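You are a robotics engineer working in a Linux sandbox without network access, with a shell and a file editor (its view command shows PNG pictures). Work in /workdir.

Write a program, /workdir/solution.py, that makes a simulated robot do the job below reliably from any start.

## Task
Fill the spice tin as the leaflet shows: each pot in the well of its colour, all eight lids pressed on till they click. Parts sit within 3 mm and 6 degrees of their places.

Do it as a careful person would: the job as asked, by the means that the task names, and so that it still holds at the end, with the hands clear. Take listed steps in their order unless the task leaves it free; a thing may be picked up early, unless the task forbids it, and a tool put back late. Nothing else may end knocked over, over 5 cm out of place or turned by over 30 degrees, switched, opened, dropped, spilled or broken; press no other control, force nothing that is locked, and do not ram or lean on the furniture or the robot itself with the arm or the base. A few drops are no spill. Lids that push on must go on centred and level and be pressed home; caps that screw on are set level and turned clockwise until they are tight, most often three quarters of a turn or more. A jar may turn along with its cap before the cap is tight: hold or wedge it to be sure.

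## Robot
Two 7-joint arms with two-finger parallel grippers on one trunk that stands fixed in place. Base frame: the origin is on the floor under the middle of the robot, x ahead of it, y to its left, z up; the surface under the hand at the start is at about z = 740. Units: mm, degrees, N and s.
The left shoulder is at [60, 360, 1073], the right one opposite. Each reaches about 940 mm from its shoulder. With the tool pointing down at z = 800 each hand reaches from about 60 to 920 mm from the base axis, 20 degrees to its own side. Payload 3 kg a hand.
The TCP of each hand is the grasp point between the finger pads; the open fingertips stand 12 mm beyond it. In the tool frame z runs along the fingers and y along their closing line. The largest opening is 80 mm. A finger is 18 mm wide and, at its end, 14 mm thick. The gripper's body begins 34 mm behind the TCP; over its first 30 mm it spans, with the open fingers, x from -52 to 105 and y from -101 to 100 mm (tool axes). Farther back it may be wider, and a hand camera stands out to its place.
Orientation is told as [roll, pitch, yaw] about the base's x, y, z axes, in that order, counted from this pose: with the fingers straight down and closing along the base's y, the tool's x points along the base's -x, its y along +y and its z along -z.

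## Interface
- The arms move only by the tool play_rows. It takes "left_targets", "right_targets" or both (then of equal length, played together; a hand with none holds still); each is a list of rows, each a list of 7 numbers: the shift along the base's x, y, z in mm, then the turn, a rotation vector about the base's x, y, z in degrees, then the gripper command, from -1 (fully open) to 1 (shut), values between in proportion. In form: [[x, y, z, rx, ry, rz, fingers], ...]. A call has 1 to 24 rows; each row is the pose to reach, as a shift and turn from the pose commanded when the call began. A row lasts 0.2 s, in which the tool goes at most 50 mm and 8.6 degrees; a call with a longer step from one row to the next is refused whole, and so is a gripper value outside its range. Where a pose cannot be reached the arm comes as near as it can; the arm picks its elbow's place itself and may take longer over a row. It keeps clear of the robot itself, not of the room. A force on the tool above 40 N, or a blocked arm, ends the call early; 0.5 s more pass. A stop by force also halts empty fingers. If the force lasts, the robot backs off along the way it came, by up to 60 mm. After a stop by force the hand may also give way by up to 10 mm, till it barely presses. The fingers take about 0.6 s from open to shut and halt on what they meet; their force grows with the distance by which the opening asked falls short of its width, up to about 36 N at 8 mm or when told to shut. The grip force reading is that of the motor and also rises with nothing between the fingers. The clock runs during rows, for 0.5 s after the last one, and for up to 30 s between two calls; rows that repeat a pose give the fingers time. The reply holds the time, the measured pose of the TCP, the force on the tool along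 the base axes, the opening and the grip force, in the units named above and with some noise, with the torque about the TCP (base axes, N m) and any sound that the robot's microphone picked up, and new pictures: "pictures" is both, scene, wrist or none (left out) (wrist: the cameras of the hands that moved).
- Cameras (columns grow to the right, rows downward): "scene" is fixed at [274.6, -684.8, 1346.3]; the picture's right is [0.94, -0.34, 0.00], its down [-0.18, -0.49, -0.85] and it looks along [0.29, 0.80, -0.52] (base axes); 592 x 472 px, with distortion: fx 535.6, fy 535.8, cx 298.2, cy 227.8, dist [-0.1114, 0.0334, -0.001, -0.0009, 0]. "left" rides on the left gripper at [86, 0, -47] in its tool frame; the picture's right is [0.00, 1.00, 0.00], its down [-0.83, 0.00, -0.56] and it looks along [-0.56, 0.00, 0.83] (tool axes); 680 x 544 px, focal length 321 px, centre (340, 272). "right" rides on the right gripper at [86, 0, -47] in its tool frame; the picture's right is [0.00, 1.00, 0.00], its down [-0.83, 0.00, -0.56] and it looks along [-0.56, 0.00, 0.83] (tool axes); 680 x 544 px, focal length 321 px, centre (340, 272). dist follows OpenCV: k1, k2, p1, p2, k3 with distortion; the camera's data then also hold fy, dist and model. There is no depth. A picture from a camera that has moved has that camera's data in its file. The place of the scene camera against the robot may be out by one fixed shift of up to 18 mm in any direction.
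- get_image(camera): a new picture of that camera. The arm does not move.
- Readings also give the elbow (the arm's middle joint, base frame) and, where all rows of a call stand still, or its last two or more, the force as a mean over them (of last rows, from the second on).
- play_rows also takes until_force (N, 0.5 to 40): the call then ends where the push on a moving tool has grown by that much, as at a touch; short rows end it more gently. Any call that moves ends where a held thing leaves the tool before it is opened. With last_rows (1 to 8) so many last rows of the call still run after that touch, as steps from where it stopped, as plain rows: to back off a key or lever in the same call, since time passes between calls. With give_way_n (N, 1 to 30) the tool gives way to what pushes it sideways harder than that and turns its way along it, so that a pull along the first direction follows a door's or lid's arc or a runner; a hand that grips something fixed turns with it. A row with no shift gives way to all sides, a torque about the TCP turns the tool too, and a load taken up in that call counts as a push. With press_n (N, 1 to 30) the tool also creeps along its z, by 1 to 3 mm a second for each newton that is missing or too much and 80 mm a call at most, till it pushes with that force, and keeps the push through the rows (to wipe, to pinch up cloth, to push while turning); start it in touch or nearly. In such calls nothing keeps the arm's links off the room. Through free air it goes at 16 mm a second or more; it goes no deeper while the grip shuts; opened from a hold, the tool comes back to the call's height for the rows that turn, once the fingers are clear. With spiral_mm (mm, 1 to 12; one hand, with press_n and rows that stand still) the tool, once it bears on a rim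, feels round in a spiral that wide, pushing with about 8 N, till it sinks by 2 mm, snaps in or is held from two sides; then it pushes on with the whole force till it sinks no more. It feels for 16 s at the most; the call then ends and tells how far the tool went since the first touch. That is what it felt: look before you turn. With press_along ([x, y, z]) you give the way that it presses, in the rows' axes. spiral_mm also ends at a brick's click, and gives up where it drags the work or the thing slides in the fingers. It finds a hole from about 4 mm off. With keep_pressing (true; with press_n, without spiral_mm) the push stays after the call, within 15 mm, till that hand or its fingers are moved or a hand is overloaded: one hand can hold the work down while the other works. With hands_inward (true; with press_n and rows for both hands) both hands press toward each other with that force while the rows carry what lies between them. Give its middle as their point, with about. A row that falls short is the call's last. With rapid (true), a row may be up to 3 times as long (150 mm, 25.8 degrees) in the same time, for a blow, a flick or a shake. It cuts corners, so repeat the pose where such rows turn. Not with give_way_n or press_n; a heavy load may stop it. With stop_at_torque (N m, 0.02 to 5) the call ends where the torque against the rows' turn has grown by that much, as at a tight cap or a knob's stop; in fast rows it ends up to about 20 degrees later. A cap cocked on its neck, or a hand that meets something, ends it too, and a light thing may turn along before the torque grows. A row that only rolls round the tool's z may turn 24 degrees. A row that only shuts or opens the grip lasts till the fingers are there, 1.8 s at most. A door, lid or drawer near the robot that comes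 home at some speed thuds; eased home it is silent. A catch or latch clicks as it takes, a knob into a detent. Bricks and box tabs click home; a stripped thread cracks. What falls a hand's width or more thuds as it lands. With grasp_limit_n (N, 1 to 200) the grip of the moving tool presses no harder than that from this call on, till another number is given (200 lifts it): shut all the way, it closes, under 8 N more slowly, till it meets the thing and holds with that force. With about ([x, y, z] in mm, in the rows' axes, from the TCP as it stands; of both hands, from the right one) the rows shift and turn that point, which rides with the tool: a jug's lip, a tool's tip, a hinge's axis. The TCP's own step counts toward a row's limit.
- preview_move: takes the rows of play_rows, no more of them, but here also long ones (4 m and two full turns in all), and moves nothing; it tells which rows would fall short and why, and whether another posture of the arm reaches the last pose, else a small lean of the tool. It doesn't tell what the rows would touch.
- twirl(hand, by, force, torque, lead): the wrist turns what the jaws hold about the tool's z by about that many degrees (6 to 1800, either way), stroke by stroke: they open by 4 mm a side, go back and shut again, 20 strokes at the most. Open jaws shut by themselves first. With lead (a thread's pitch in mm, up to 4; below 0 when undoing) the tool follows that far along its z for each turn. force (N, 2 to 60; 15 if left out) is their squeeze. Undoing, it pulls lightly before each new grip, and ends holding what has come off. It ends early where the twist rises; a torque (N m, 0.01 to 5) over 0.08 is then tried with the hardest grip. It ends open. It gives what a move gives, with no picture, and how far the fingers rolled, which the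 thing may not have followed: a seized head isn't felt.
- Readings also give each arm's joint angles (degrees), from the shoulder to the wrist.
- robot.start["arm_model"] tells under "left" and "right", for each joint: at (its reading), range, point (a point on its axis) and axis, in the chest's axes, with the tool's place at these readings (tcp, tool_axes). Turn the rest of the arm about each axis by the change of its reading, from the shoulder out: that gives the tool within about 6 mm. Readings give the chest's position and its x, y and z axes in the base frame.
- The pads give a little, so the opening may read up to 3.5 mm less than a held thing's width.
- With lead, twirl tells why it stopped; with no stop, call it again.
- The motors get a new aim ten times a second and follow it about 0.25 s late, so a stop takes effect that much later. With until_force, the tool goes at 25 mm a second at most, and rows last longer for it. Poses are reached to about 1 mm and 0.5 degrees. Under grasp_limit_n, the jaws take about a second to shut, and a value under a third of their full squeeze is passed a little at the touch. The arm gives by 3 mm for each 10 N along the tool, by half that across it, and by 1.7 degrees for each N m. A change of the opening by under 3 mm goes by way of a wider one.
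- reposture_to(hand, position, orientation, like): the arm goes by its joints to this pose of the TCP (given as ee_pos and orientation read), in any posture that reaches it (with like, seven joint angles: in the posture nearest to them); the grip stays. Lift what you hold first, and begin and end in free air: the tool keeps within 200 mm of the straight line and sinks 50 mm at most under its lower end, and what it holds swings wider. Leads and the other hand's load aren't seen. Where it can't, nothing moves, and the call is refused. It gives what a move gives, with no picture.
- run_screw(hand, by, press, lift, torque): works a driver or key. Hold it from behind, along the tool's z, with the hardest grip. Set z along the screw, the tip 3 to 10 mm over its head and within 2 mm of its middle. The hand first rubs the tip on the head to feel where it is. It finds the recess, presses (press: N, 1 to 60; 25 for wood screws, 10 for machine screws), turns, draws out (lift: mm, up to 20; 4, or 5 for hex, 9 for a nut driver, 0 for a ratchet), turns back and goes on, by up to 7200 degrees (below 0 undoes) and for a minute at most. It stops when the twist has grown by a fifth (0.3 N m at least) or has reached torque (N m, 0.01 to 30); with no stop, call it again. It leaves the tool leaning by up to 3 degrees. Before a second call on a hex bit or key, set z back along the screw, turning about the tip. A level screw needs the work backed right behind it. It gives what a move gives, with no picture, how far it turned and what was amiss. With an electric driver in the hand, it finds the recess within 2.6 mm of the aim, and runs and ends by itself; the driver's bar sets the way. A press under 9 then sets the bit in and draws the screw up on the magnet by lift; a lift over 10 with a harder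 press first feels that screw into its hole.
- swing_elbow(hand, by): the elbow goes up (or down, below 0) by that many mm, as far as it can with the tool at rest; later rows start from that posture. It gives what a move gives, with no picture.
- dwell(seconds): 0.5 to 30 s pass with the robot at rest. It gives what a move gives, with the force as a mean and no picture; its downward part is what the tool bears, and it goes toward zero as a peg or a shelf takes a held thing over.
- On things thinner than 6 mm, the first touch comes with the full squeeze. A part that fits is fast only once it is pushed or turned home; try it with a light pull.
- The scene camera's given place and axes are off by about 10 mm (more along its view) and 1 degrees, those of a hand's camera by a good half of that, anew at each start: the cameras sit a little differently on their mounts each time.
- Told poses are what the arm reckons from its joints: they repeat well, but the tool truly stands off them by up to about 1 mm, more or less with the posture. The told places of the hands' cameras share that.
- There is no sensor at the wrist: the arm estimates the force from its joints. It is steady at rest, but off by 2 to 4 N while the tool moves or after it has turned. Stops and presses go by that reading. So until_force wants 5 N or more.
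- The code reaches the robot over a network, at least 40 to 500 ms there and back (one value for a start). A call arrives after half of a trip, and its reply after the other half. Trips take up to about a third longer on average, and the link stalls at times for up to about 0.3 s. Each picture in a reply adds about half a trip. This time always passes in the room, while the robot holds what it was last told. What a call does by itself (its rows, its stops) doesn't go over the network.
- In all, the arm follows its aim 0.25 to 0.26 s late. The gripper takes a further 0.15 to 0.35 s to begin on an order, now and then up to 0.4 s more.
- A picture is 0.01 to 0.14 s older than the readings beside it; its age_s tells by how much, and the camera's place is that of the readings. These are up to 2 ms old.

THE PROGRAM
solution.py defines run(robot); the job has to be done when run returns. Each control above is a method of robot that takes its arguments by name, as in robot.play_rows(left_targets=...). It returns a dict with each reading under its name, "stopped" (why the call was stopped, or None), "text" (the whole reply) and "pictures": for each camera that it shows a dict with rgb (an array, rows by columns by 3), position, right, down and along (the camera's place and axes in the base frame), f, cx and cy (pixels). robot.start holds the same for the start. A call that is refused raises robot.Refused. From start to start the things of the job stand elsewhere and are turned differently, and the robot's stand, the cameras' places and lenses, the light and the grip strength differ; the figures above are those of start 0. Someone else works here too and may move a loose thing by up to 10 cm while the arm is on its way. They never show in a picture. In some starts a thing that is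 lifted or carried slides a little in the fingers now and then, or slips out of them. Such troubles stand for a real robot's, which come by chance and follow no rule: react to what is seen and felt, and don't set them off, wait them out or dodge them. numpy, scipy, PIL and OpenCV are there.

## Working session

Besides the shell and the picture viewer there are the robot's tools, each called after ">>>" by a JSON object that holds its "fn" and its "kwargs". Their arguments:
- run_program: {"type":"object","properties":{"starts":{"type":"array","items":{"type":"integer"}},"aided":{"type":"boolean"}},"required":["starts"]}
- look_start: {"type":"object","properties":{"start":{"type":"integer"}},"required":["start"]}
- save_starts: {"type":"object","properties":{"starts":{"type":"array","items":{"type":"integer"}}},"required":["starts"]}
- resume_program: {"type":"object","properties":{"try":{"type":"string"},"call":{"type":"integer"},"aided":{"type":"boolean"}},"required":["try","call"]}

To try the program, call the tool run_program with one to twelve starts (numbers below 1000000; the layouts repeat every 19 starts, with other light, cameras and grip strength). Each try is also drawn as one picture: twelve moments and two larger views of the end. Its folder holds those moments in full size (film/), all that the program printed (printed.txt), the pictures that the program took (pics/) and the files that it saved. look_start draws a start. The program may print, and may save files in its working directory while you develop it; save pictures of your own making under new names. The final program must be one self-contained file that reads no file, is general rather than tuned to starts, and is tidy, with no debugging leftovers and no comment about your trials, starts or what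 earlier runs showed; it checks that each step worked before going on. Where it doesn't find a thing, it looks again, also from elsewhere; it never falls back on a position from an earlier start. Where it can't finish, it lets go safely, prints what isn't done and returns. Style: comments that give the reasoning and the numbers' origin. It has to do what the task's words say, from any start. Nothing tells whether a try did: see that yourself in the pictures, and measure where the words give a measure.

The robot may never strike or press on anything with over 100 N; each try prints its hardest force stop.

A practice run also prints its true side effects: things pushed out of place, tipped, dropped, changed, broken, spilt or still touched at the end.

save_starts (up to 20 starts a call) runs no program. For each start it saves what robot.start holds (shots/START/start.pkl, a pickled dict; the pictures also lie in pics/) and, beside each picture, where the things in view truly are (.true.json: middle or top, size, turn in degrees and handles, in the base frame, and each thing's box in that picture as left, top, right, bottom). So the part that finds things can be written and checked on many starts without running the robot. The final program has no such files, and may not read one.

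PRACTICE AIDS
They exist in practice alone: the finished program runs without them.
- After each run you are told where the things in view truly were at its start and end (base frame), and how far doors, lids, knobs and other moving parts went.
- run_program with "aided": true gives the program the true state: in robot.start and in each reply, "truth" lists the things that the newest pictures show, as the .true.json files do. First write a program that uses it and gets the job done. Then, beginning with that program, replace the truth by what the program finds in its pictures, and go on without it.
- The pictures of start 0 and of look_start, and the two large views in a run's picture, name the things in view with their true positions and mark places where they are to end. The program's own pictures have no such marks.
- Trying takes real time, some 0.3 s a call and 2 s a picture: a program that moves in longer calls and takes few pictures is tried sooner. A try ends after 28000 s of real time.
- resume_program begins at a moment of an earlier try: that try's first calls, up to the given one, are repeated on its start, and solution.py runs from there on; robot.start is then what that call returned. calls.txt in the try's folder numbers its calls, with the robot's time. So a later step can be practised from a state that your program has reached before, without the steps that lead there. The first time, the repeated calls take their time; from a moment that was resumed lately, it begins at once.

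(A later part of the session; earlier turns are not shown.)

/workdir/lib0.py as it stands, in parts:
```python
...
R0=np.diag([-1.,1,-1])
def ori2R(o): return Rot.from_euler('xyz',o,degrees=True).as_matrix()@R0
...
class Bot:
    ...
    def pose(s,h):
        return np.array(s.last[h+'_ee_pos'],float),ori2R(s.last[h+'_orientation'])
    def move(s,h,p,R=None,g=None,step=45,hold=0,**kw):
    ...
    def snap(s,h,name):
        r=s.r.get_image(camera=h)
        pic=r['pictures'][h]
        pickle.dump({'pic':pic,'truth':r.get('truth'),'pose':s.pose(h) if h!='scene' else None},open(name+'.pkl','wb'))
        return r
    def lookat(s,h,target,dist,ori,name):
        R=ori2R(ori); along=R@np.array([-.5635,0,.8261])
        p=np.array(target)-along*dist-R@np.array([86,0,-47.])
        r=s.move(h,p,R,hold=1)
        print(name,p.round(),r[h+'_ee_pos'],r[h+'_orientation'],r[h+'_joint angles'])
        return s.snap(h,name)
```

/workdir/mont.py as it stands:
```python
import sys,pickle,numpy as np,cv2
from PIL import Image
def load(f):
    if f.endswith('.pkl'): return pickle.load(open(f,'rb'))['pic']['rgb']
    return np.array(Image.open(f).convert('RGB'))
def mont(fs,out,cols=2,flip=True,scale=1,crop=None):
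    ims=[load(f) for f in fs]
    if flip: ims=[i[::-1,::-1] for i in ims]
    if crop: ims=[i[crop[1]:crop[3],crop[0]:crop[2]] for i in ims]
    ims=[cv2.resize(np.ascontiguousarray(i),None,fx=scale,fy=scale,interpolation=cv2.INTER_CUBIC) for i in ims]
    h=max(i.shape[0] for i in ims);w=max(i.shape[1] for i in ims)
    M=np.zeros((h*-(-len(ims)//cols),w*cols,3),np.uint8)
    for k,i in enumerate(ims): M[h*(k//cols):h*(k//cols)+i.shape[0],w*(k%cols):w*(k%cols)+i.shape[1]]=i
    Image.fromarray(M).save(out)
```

View /tmp/b.png

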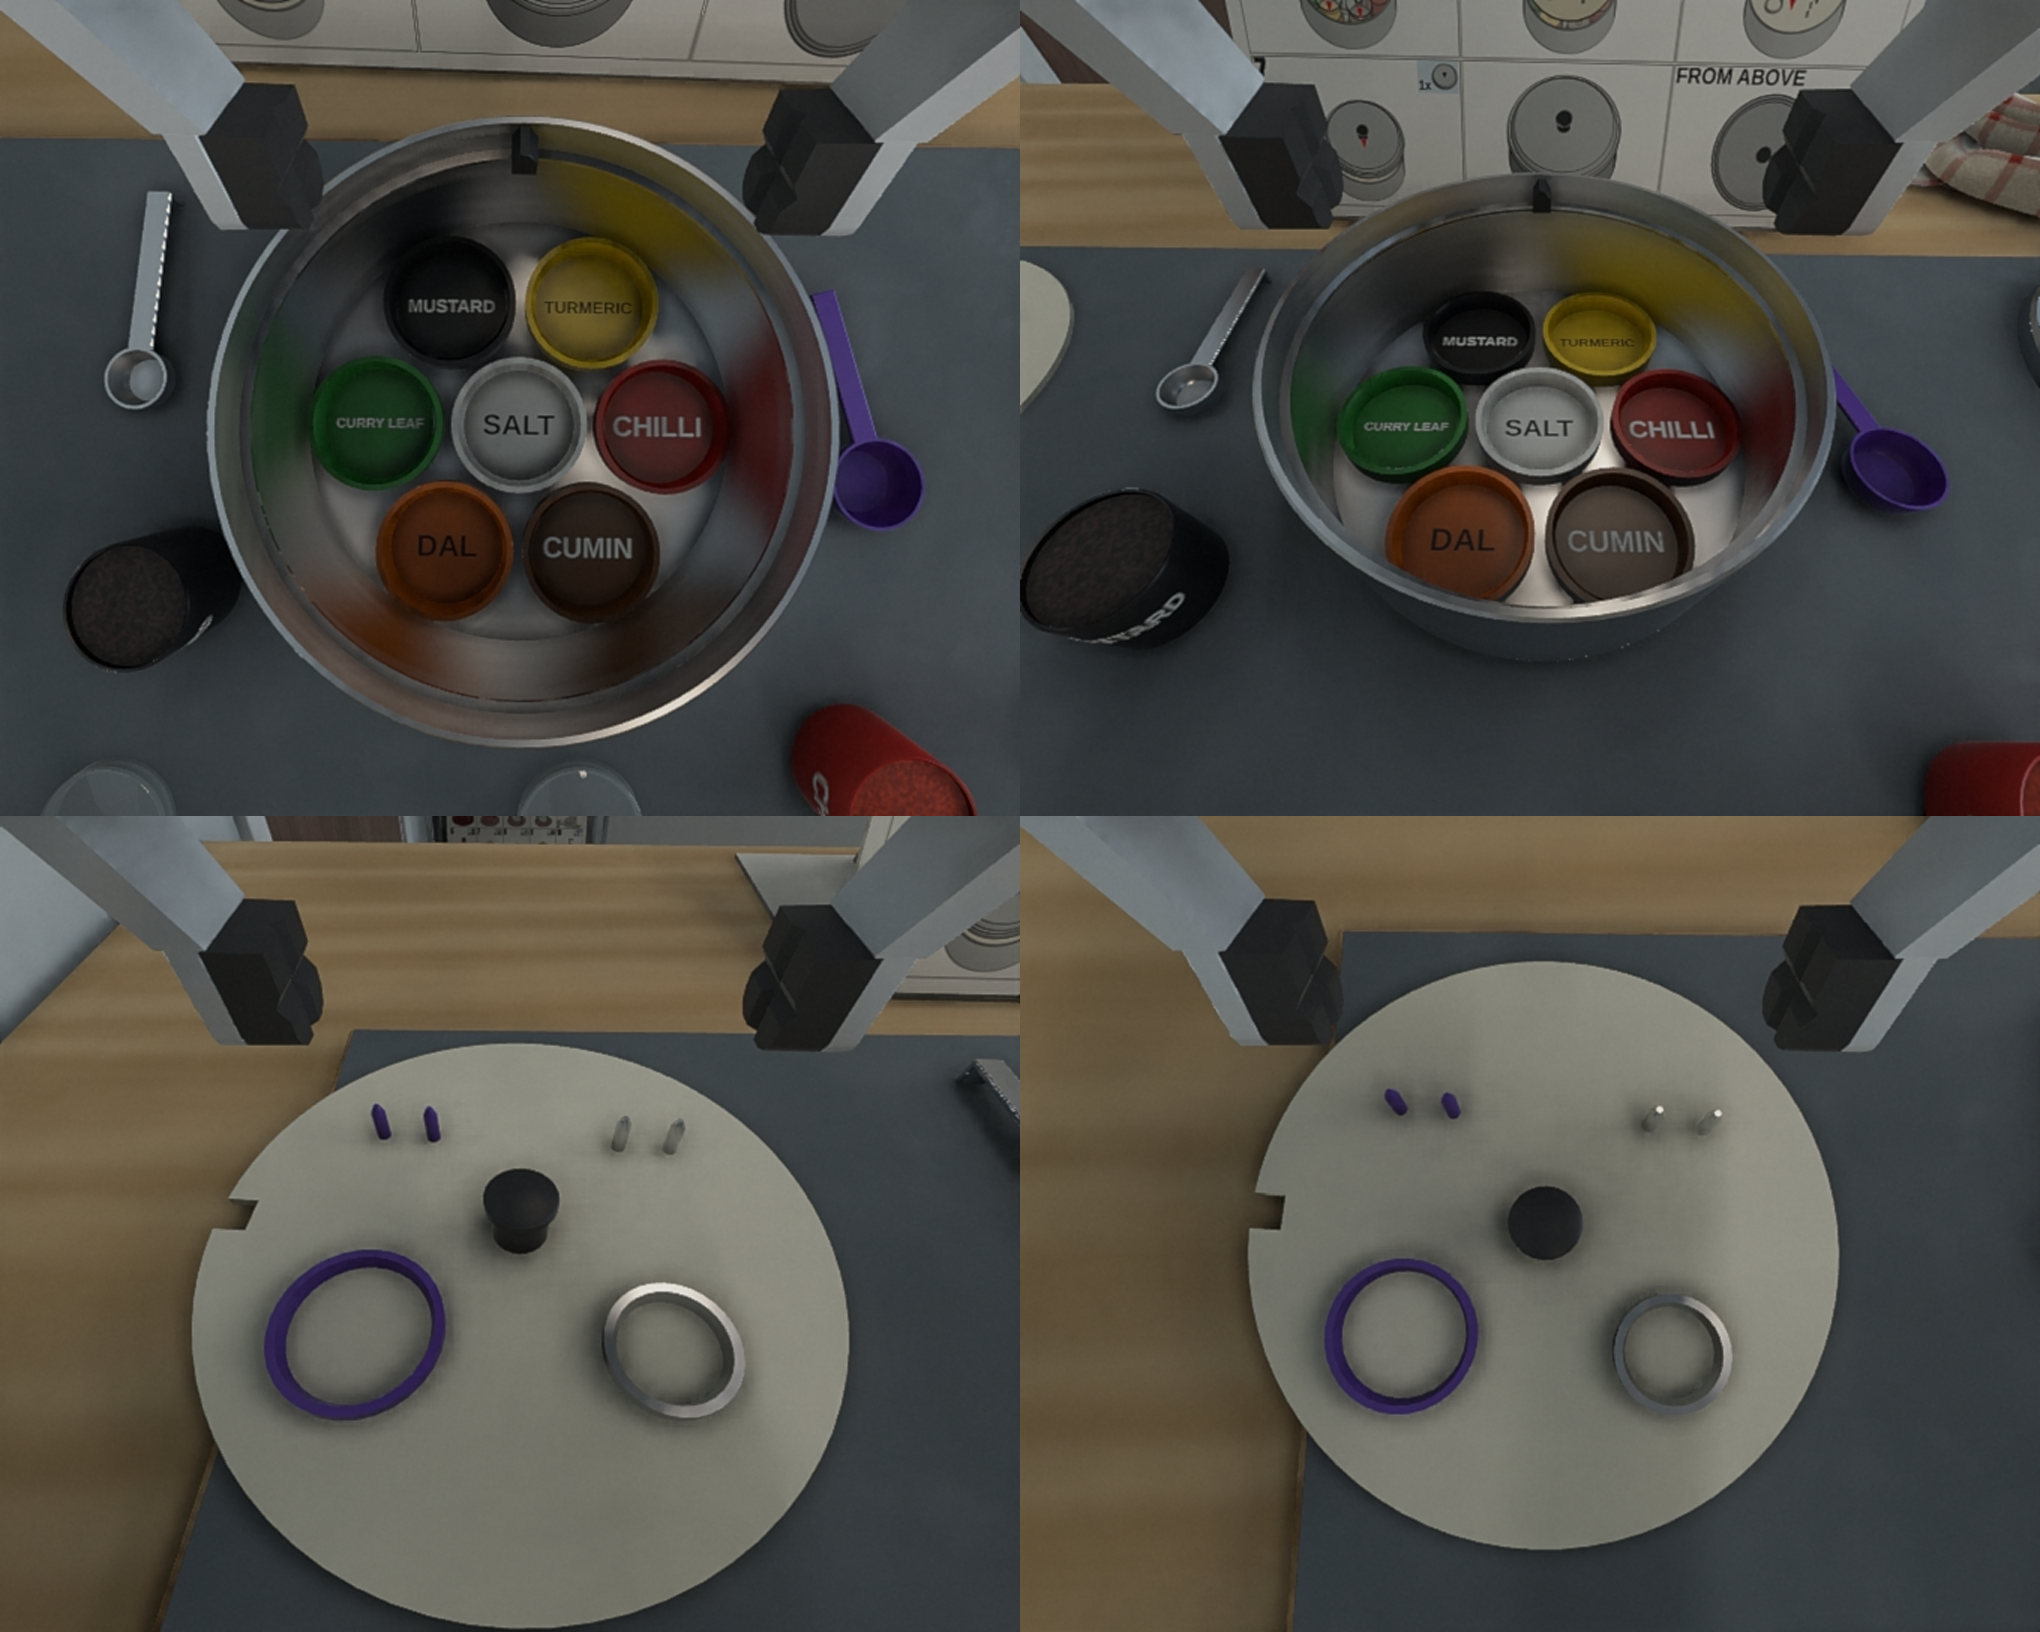

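View /workdir/runs/002_start14/film.png

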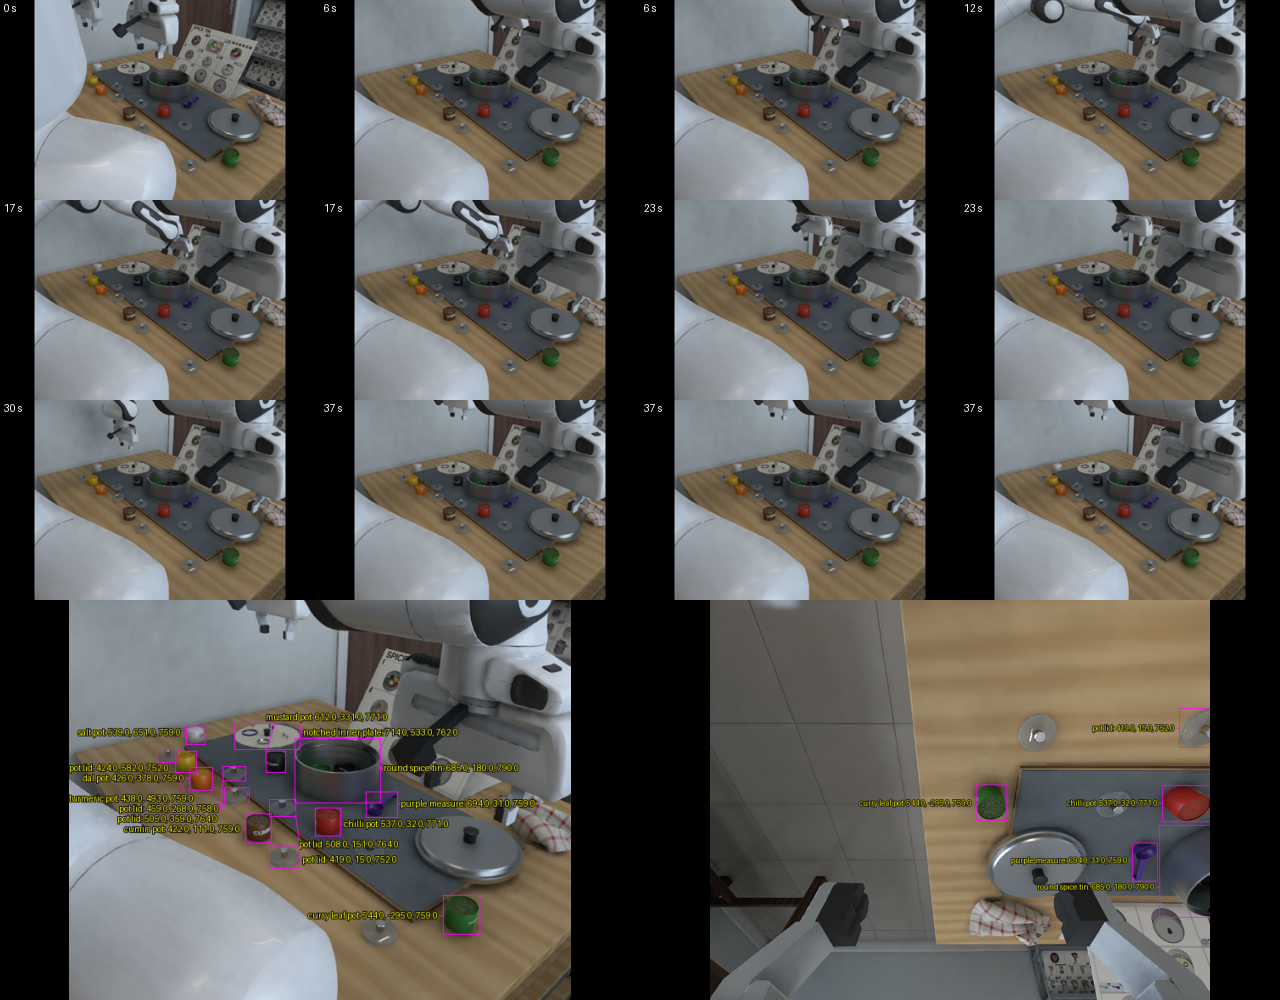

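```bash
cd /workdir; head -c 1500 runs/002_start14/calls.txt; cp lib0.py solution.py; cat >> solution.py <<'E'
def run(robot):
    b=Bot(robot)
    r=robot.preview_move(left_targets=[[300,0,0,0,0,0,-1],[600,0,-200,0,0,0,-1],[300,0,0,0,0,170,-1]])
    print({k:v for k,v in r.items() if k!='truth'})
    r=robot.preview_move(left_targets=[[300,0,0,0,0,0,-1],[300,0,0,0,0,170,-1]]); print(r['text'])
    r=robot.preview_move(left_targets=[[300,0,0,0,0,0,-1],[300,0,0,0,0,-170,-1]]); print(r['text'])
    r=b.move('right',[400,-350,1050])
    print({k:v for k,v in r.items() if k!='truth'})
    k=0
    for ori,d in (([0,0,0],230),([0,20,0],260),([0,10,60],230),([0,10,-60],230),([0,10,-110],260),([0,-15,0],230),([0,15,30],330)):
        b.lookat('left',[685,180,790],d,ori,f'tinL{k}');k+=1
    k=0
    b.move('left',[600,500,950],R0)
    for ori,d in (([0,0,0],180),([0,15,0],220),([0,0,70],170),([0,0,-70],170),([0,-20,0],170)):
        b.lookat('left',[714,533,760],d,ori,f'plateL{k}');k+=1
    b.move('left',[700,400,950],R0)
    k=0
    for ori,d in (([0,0,0],200),([0,0,-80],140),([0,-15,-80],130)):
        b.lookat('left',[741,352,760],d,ori,f'steelL{k}');k+=1
    b.move('left',[700,400,950])
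    b.move('left',[450,450,950],R0)
    k=0
    for ori,d in (([0,0,0],170),([0,30,0],200),([0,0,70],170),([0,0,-70],170),([0,-25,0],170)):
        b.lookat('left',[430,540,760],d,ori,f'potL{k}');k+=1
    b.move('left',[450,450,1000],R0)
    b.move('right',[500,0,1000],R0)
    k=0
    for ori,d in (([0,0,0],290),([0,10,40],260),([0,0,90],230),([0,0,-30],300),([0,-15,40],230)):
        b.lookat('right',[630,130,790],d,ori,f'tinR{k}');k+=1
    b.move('right',[600,0,950],R0)
    k=0
    for ori,d in (([0,0,0],200),([0,0,90],140),([0,-15,90],130)):
        b.lookat('right',[694,25,760],d,ori,f'purpleR{k}');k+=1
    b.move('right',[600,-100,950],R0)
    k=0
    for ori,d in (([0,0,0],200),([0,15,0],230),([0,0,80],200),([0,0,-60],200),([0,-25,0],220)):
        b.lookat('right',[700,-150,775],d,ori,f'bigR{k}');k+=1
    b.move('right',[450,-150,1000],R0)
    # look at the left gripper
    b.lookat('right',[450,200,1030],260,[0,-50,90],'grip_none')
    k=0
    for yaw in (0,-45,-90,45,90):
        b.move('left',[450,200,1000],ori2R([0,0,yaw]),hold=1)
        b.snap('right',f'grip{k}'); pickle.dump(b.pose('left'),open(f'grip{k}_pose.pkl','wb'));k+=1
    for g in (-1,-.25,.7,1):
        r=b.move('left',[450,200,1000],g=g,hold=4); print(g,r['left_finger_gap'],r['left_grasp_force'])
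        b.snap('left',f'fing{g}')
    b.snap('right',f'grip{k}'); pickle.dump(b.pose('left'),open(f'grip{k}_pose.pkl','wb'))
E
```

```text
1 2.8 s play_rows
2 4.4 s play_rows
3 6.4 s play_rows
4 6.5 s get_image
5 8.5 s play_rows
6 8.6 s get_image
7 9.5 s play_rows
8 9.6 s get_image
9 10.5 s play_rows
10 10.6 s get_image
11 12.2 s play_rows
12 12.3 s get_image
13 13.9 s play_rows
14 14.1 s get_image
15 14.9 s play_rows
16 15.1 s get_image
17 17.1 s play_rows
18 17.2 s get_image
19 18.9 s play_rows
20 19.0 s get_image
21 20.7 s play_rows
22 20.8 s get_image
23 23.3 s play_rows
24 25.1 s play_rows
25 25.2 s get_image
26 27.2 s play_rows
27 27.3 s get_image
28 30.0 s play_rows
29 30.1 s get_image
30 31.3 s play_rows
31 31.4 s get_image
32 33.2 s play_rows
33 33.4 s get_image
34 34.2 s play_rows
35 34.4 s get_image
36 37.3 s play_rows
```

>>> {"fn": "run_program", "kwargs": {"starts": [14], "aided": true}}

```text
start 14: the program ran to its end; ended at 134 s after 100 calls; force stops 0; side effects: none; picture: runs/003_start14/film.png
truly, at the start (base frame, mm): round spice tin middle [685.0, 180.0, 790.0], turned -90.0 degrees; salt pot middle [539.0, 651.0, 759.0], turned 38.0 degrees; chilli pot middle [537.0, 32.0, 771.0], turned -149.0 degrees; turmeric pot middle [438.0, 493.0, 759.0], turned -137.0 degrees; mustard pot middle [612.0, 331.0, 771.0], turned -71.0 degrees; curry leaf pot middle [544.0, -295.0, 759.0], turned 25.0 degrees; dal pot middle [426.0, 378.0, 759.0], turned -96.0 degrees; cumin pot middle [422.0, 111.0, 759.0], turned -3.0 degrees; small steel measure middle [741.0, 352.0, 757.0], turned -3.0 degrees; purple measure middle [694.0, 31.0, 759.0], turned 14.0 degrees; notched inner plate middle [714.0, 533.0, 762.0], turned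 -3.0 degrees; pot lid middle [424.0, 582.0, 752.0], turned -45.0 degrees; pot lid middle [459.0, 268.0, 758.0], turned -72.0 degrees; pot lid middle [508.0, 151.0, 764.0], turned 114.0 degrees; pot lid middle [505.0, 359.0, 764.0], turned -41.0 degrees; pot lid middle [419.0, 15.0, 752.0], turned -70.0 degrees
truly, at the end (base frame, mm): round spice tin middle [685.0, 180.0, 790.0], turned -90.0 degrees; salt pot middle [539.0, 651.0, 759.0], turned 38.0 degrees; chilli pot middle [537.0, 32.0, 771.0], turned -149.0 degrees; turmeric pot middle [438.0, 493.0, 759.0], turned -137.0 degrees; mustard pot middle [612.0, 331.0, 771.0], turned -71.0 degrees; curry leaf pot middle [544.0, -295.0, 759.0], turned 25.0 degrees; dal pot middle [426.0, 378.0, 759.0], turned -96.0 degrees; cumin pot middle [422.0, 111.0, 759.0], turned -3.0 degrees; small steel measure middle [741.0, 352.0, 757.0], turned -3.0 degrees; purple measure middle [694.0, 31.0, 759.0], turned 14.0 degrees; notched inner plate middle [714.0, 533.0, 762.0], turned -3.0 degrees; pot lid middle [424.0, 582.0, 752.0], turned -45.0 degrees; pot lid middle [459.0, 268.0, 758.0], turned -72.0 degrees; pot lid middle [508.0, 151.0, 764.0], turned 114.0 degrees; pot lid middle [505.0, 359.0, 764.0], turned -41.0 degrees; pot lid middle [550.0, -78.0, 764.0], turned -34.0 degrees
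.1, -20.4, -0.1] [-20.9, 29.7, 6.1, 121.3, 16.0, 10.0, -31.6]
steelL0 [714. 352. 878.] [714.3, 352.9, 878.1] [0.0, 0.1, 0.2] [3.5, 31.9, -3.2, 103.1, 2.4, 45.2, -0.7]
steelL1 [742. 345. 829.] [742.0, 345.0, 828.6] [-0.1, -0.2, -80.3] [-8.9, 41.8, 11.6, 95.2, -10.8, 44.2, -72.8]
steelL2 [740. 355. 822.] [740.5, 355.2, 821.6] [0.1, -15.0, -79.9] [-20.8, 43.5, 21.2, 97.8, 0.8, 39.3, -85.8]
potL0 [420. 540. 853.] [421.2, 539.2, 853.3] [0.1, 0.1, -0.2] [-37.9, 2.3, 11.2, 155.8, -1.5, 22.0, -25.4]
potL1 [466. 540. 876.] [465.8, 540.0, 876.9] [0.1, 30.0, 0.1] [-34.7, 16.4, 14.8, 126.8, -15.0, 66.9, -9.8]
potL2 [427. 531. 853.] [426.5, 530.6, 852.9] [0.0, -0.2, 70.1] [-34.2, 2.5, 9.0, 155.6, -1.3, 21.7, 46.1]
potL3 [427. 549. 853.] [426.6, 549.4, 853.2] [-0.1, 0.1, -70.3] [-40.0, 3.6, 12.2, 154.0, -2.3, 22.6, -95.9]
potL4 [382. 540. 841.] [381.8, 539.9, 840.5] [0.2, -25.0, 0.0] [-40.7, 3.1, 19.1, 156.7, 111.7, 8.5, -132.1]
tinR0 [553. 130. 983.] [552.1, 129.8, 982.6] [-0.1, 0.0, 0.0] [42.3, 30.3, 3.2, 88.8, -1.9, 61.0, 46.0]
tinR1 [607. 110. 966.] [607.0, 110.1, 966.2] [0.4, 10.1, 40.0] [35.1, 45.3, 8.6, 64.8, -5.5, 80.4, 3.2]
tinR2 [630.  86. 933.] [630.5, 86.2, 933.0] [-0.1, -0.3, 90.2] [25.4, 40.3, 16.6, 81.6, -12.2, 59.6, -45.7]
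tinR3 [558. 172. 991.] [557.5, 171.6, 990.8] [0.0, 0.1, -30.4] [47.8, 36.8, -1.2, 76.9, 0.9, 66.3, 76.8]
tinR4 [569.  79. 917.] [570.0, 78.9, 917.2] [-0.4, -14.8, 40.3] [31.7, 26.5, 9.3, 110.8, -9.2, 28.5, 6.8]
purpleR0 [667.  25. 878.] [667.4, 24.3, 877.6] [0.1, 0.1, 0.0] [30.8, 42.6, 1.8, 84.5, -1.4, 53.0, 33.0]
purpleR1 [694.  32. 829.] [693.9, 32.0, 828.8] [0.0, 0.1, 90.2] [19.7, 53.9, 16.9, 74.0, -16.9, 54.5, -50.3]
purpleR2 [694.  22. 822.] [694.4, 21.9, 821.6] [-0.1, -15.2, 89.9] [8.9, 52.4, 25.2, 84.7, -9.2, 39.6, -59.3]
bigR0 [ 673. -150.  893.] [672.9, -150.5, 893.1] [-0.2, 0.0, 0.4] [16.7, 29.3, 2.4, 104.8, -1.9, 46.0, 19.8]
bigR1 [ 695. -150.  924.] [695.1, -150.1, 924.6] [0.1, 15.0, 0.1] [14.2, 38.6, 3.9, 81.7, 2.2, 74.1, 16.5]
bigR2 [ 695. -176.  893.] [695.7, -175.7, 893.3] [-0.2, 0.0, 79.8] [2.4, 32.4, 15.4, 101.1, -11.2, 47.7, -56.8]
bigR3 [ 687. -127.  893.] [685.7, -127.4, 893.3] [0.3, 0.1, -60.1] [27.6, 32.6, -8.2, 99.7, 6.2, 47.9, 76.6]
bigR4 [ 609. -150.  881.] [608.9, -149.4, 880.7] [-0.3, -25.2, 0.0] [36.8, 20.1, -18.3, 132.7, -31.6, 5.3, 51.8]
grip_none [ 450.   33. 1091.] [449.9, 32.0, 1092.4] [-0.3, -49.7, 90.3] [78.0, -11.9, -37.0, 136.1, 60.8, 33.8, -97.4]
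-1 79.9 0.0
-0.25 50.0 0.0
0.7 11.9 0.2
1 0.0 17.8
```

```bash
cd /workdir; head -c 4500 runs/003_start14/printed.txt; python3 -c "
from mont import *
d='runs/003_start14/'
mont([d+f'grip{k}.pkl' for k in range(6)],'/tmp/b.png',3,scale=1.5,crop=(130,40,560,400))
mont([d+f'fing{k}.pkl' for k in (-1,-.25,.7,1)],'/tmp/a.png',2,scale=1.5,crop=(0,0,680,220))
"
```

```text
{'stopped': None, 'text': 'left hand would fall short: row 2, 3 (row 2: the arm is stretched; short by 166.0 mm and 0.0 degrees; another posture of the arm reaches the last pose)', 'left hand would fall short': 'row 2, 3 (row 2: the arm is stretched; short by 166.0 mm and 0.0 degrees; another posture of the arm reaches the last pose)', 'pictures': {}}
left hand would fall short: row 2 (row 2: joint 7 at its end (1 is at the shoulder); short by 0.0 mm and 12.0 degrees; another posture of the arm reaches the last pose)
every row is in reach
{'stopped': None, 'text': "time_s: 2.4\nleft_ee_pos: [399.6, 361.1, 1067.3]\nleft_orientation: [0.0, 0.0, 0.0]\nleft_force: [0.8, -0.7, -1.4]\nleft_moment: [0.2, 0.14, -0.3]\nleft_finger_gap: 79.9\nleft_grasp_force: 0.0\nleft_joint angles: [1.4, -37.9, -1.4, 154.5, -1.0, 63.3, 0.7]\nleft_elbow: [-69.0, 365.1, 1373.0]\nright_ee_pos: [399.3, -349.5, 1049.3]\nright_orientation: [0.3, -0.1, 0.0]\nright_force: [1.7, 1.6, -1.6]\nright_moment: [-0.14, 0.26, -0.11]\nright_finger_gap: 79.9\nright_grasp_force: 0.0\nright_joint angles: [19.0, -38.3, -16.7, 156.3, -11.4, 61.2, 11.2]\nright_elbow: [-59.0, -426.0, 1370.2]\nright joints allow a turn about the tool's z of: [170.0, -260.0]\nchest position: [0.1, 0.3, 1073.0]\nchest axes: [[1.0, -0.0001, -0.0001], [0.0001, 1.0, -0.0003], [0.0001, 0.0003, 1.0]]", 'time_s': 2.4, 'left_ee_pos': [399.6, 361.1, 1067.3], 'left_orientation': [0.0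, 0.0, 0.0], 'left_force': [0.8, -0.7, -1.4], 'left_moment': [0.2, 0.14, -0.3], 'left_finger_gap': 79.9, 'left_grasp_force': 0.0, 'left_joint angles': [1.4, -37.9, -1.4, 154.5, -1.0, 63.3, 0.7], 'left_elbow': [-69.0, 365.1, 1373.0], 'right_ee_pos': [399.3, -349.5, 1049.3], 'right_orientation': [0.3, -0.1, 0.0], 'right_force': [1.7, 1.6, -1.6], 'right_moment': [-0.14, 0.26, -0.11], 'right_finger_gap': 79.9, 'right_grasp_force': 0.0, 'right_joint angles': [19.0, -38.3, -16.7, 156.3, -11.4, 61.2, 11.2], 'right_elbow': [-59.0, -426.0, 1370.2], "right joints allow a turn about the tool's z of": [170.0, -260.0], 'chest position': [0.1, 0.3, 1073.0], 'chest axes': [[1.0, -0.0001, -0.0001], [0.0001, 1.0, -0.0003], [0.0001, 0.0003, 1.0]], 'pictures': {}}
tinL0 [641. 180. 933.] [641.5, 179.3, 933.0] [0.0, 0.0, -0.1] [9.6, 19.9, 8.1, 113.4, -3.8, 46.9, 19.7]
tinL1 [686. 180. 968.] [684.9, 180.7, 968.6] [0.0, 19.9, -0.1] [8.2, 36.2, 8.6, 79.2, 0.3, 84.1, 15.8]
tinL2 [676. 164. 938.] [676.3, 164.0, 938.9] [-0.1, 10.1, 60.1] [14.4, 26.4, 1.2, 101.6, 11.3, 55.0, 68.8]
tinL3 [676. 196. 938.] [676.1, 195.9, 938.1] [0.1, 9.9, -59.9] [4.9, 28.0, 13.5, 98.9, -14.9, 61.9, -34.7]
tinL4 [695. 209. 966.] [695.2, 208.7, 965.8] [-0.2, 10.1, -110.0] [-1.6, 25.2, 19.5, 101.4, -22.2, 56.2, -81.2]
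tinL5 [606. 180. 917.] [605.9, 179.6, 917.0] [0.1, -15.0, -0.1] [13.6, 12.9, 4.4, 131.7, -15.2, 21.8, 31.1]
tinL6 [ 652.  161. 1034.] [650.8, 161.5, 1033.3] [0.1, 14.9, 30.0] [9.9, 21.2, 6.5, 94.0, 8.5, 75.6, 43.3]
plateL0 [699. 533. 862.] [698.2, 533.1, 860.8] [0.0, 0.2, 0.2] [-11.7, 34.6, -3.8, 101.3, 3.1, 44.4, -16.8]
plateL1 [712. 533. 900.] [712.2, 532.8, 900.5] [0.1, 14.8, -0.3] [-9.9, 41.6, -5.3, 80.4, -0.4, 72.5, -14.5]
plateL2 [711. 524. 853.] [711.0, 524.1, 854.0] [-0.2, -0.2, 70.0] [-0.3, 37.9, -15.6, 98.6, 13.4, 45.1, 47.8]
plateL3 [711. 542. 853.] [710.9, 542.0, 853.1] [0.3, 0.5, -69.9] [-24.4, 37.9, 10.0, 97.5, -9.3, 45.0, -79.8]
plateL4 [673. 533. 844.] [672.3, 533.3, 844.5] [-0.1, -20.4, -0.1] [-20.9, 29.7, 6.1, 121.3, 16.0, 10.0, -31.6]
steelL0 [714. 352. 878.] [714.3, 352.9, 878.1] [0.0, 0.1, 0.2] [3.5, 31.9, -3.2, 103.1, 2.4, 45.2, -0.7]
steelL1 [742. 345. 829.] [742.0, 345.0, 828.6] [-0.1, -0.2, -80.3] [-8.9, 41.8, 11.6, 95.2, -10.8, 44.2, -72.8]
steelL2 [740. 355. 822.] [740.5, 355.2, 821.6] [0.1, -15.0, -79.9] [-20.8, 43.5, 21.2, 97.8, 0.8, 39.3, -85.8]
potL0 [420. 540. 853.] [421.2, 539.2, 853.3] [0.1, 0.1, -0.2] [-37.9, 2.3, 11.2, 155.8, -1.5, 22.0, -25.4]
potL1 [466. 540. 876.] [465.8, 540.0, 876.9] [0.1, 30.0, 0.1] [-34.7, 16.4, 14.8, 126.8, -15.0, 66.9, -9.8]
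potL2 [427. 531. 853.] [426.5, 530.6, 852.9] [0.0, -0.2, 70.1] [-34.2, 2.5, 9.0, 155.6, -1.3, 21.7, 46.1]
potL3 [427. 549. 853.] [426.6, 549.4, 853.2] [-0.1, 0.1, -70.3] [-40.0, 3.6, 12.2, 154.0, -2.3, 22.6, -95.9]
potL4 [382. 540. 841.] [381.8, 539.9, 840.5] [0.2, -25.0, 0.0] [-40.7, 3.1, 19.1, 156.7, 111.7, 8.5, -132.1]
tinR0 [553. 130. 983.] [552.1, 129.8, 982.6] [-0.1, 0.0, 0.0] [42.3, 30.3, 3.2, 88.8, -1.9, 61.0, 46.0]
tinR1 [607. 110. 966.] [607.0, 110.1, 966.2] [0
```

View /tmp/b.png

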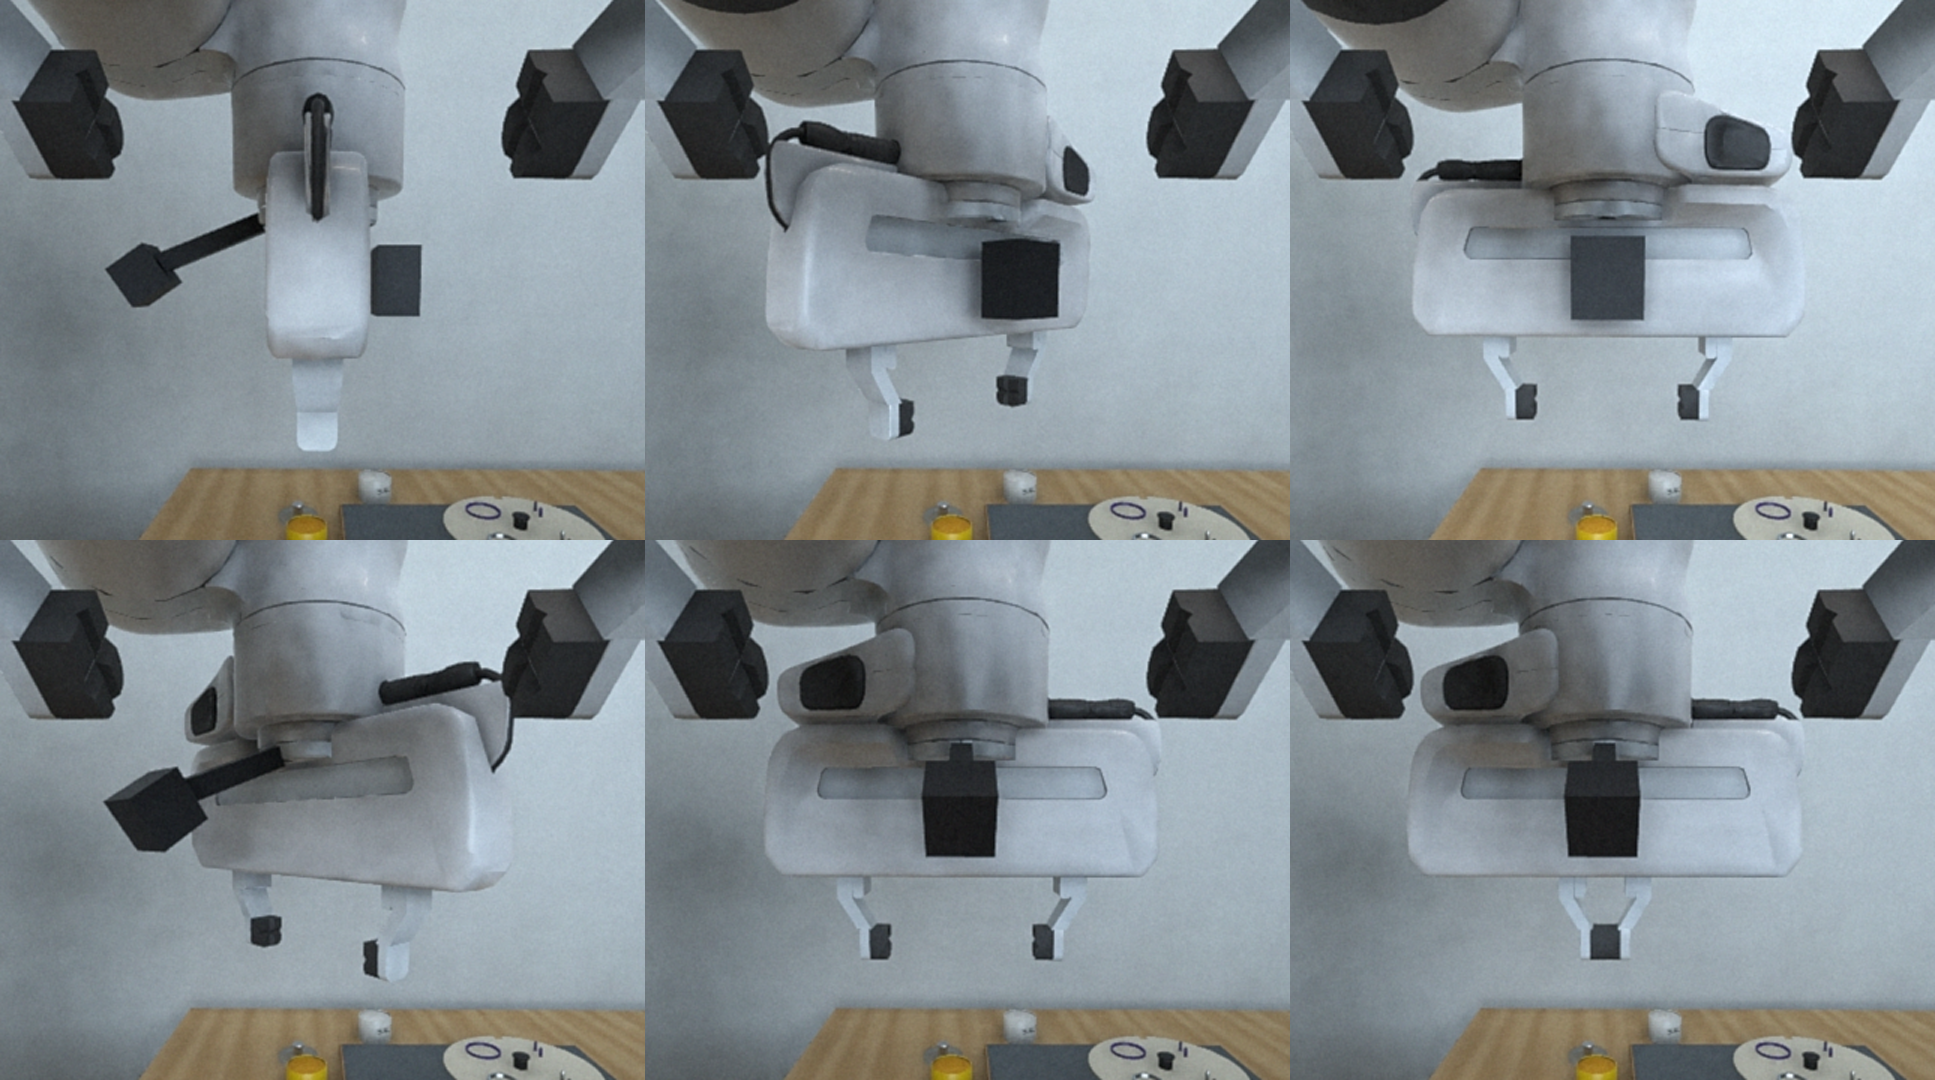

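View /tmp/a.png

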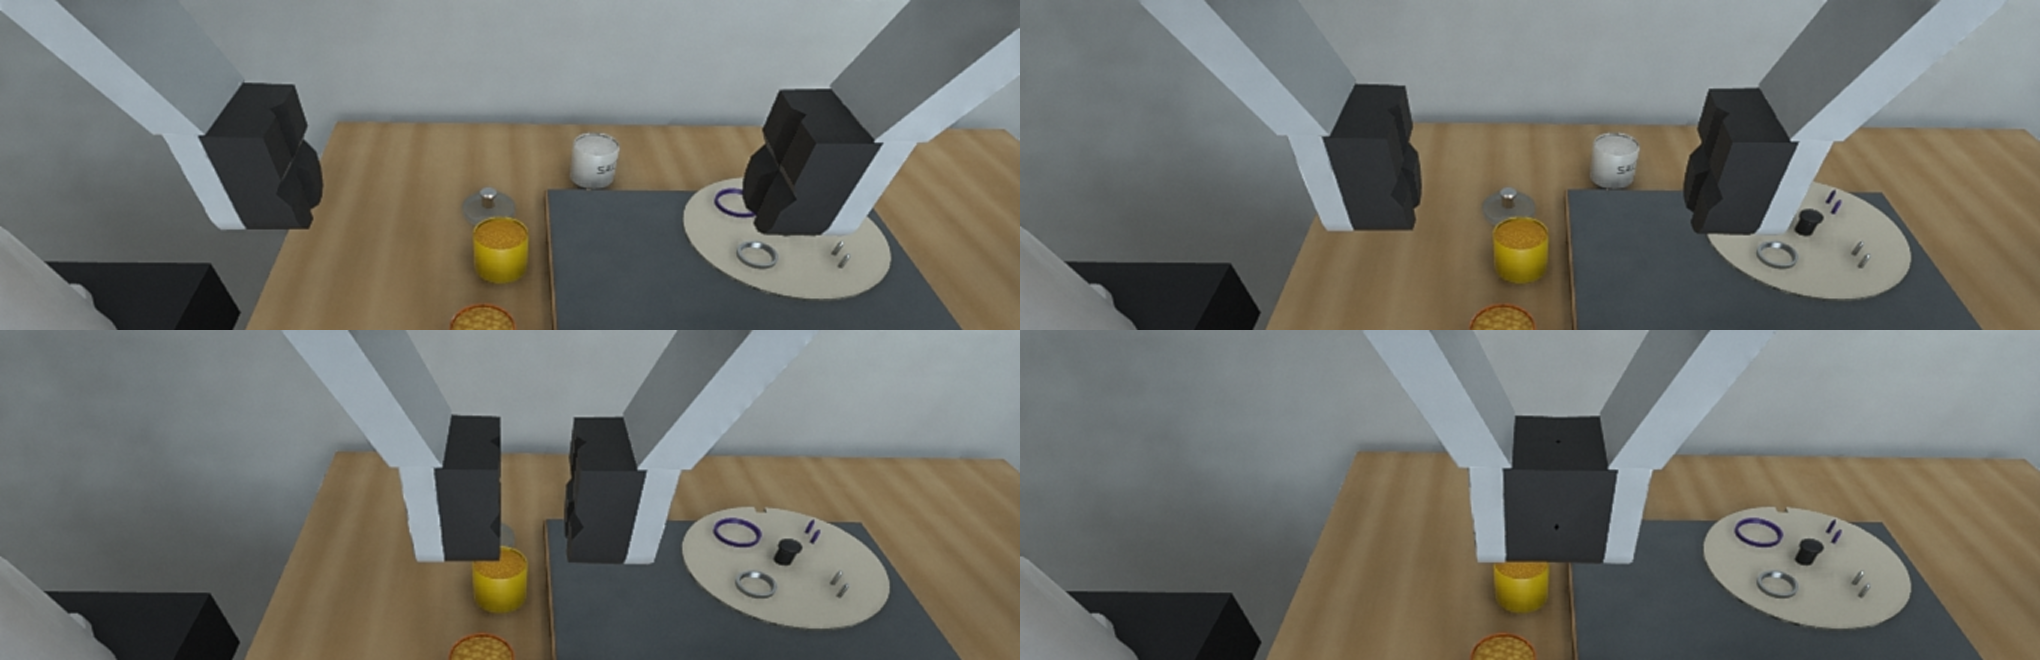

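```bash
cd /workdir; python3 -c "
from mont import *
d='runs/003_start14/'
mont([d+f'{k}.pkl' for k in ('potL0','potL1','potL4','steelL1','steelL2','purpleR1','purpleR2','bigR4')],'/tmp/b.png',2,scale=2,crop=(100,170,580,400))
"
```

```text
(no output)
```

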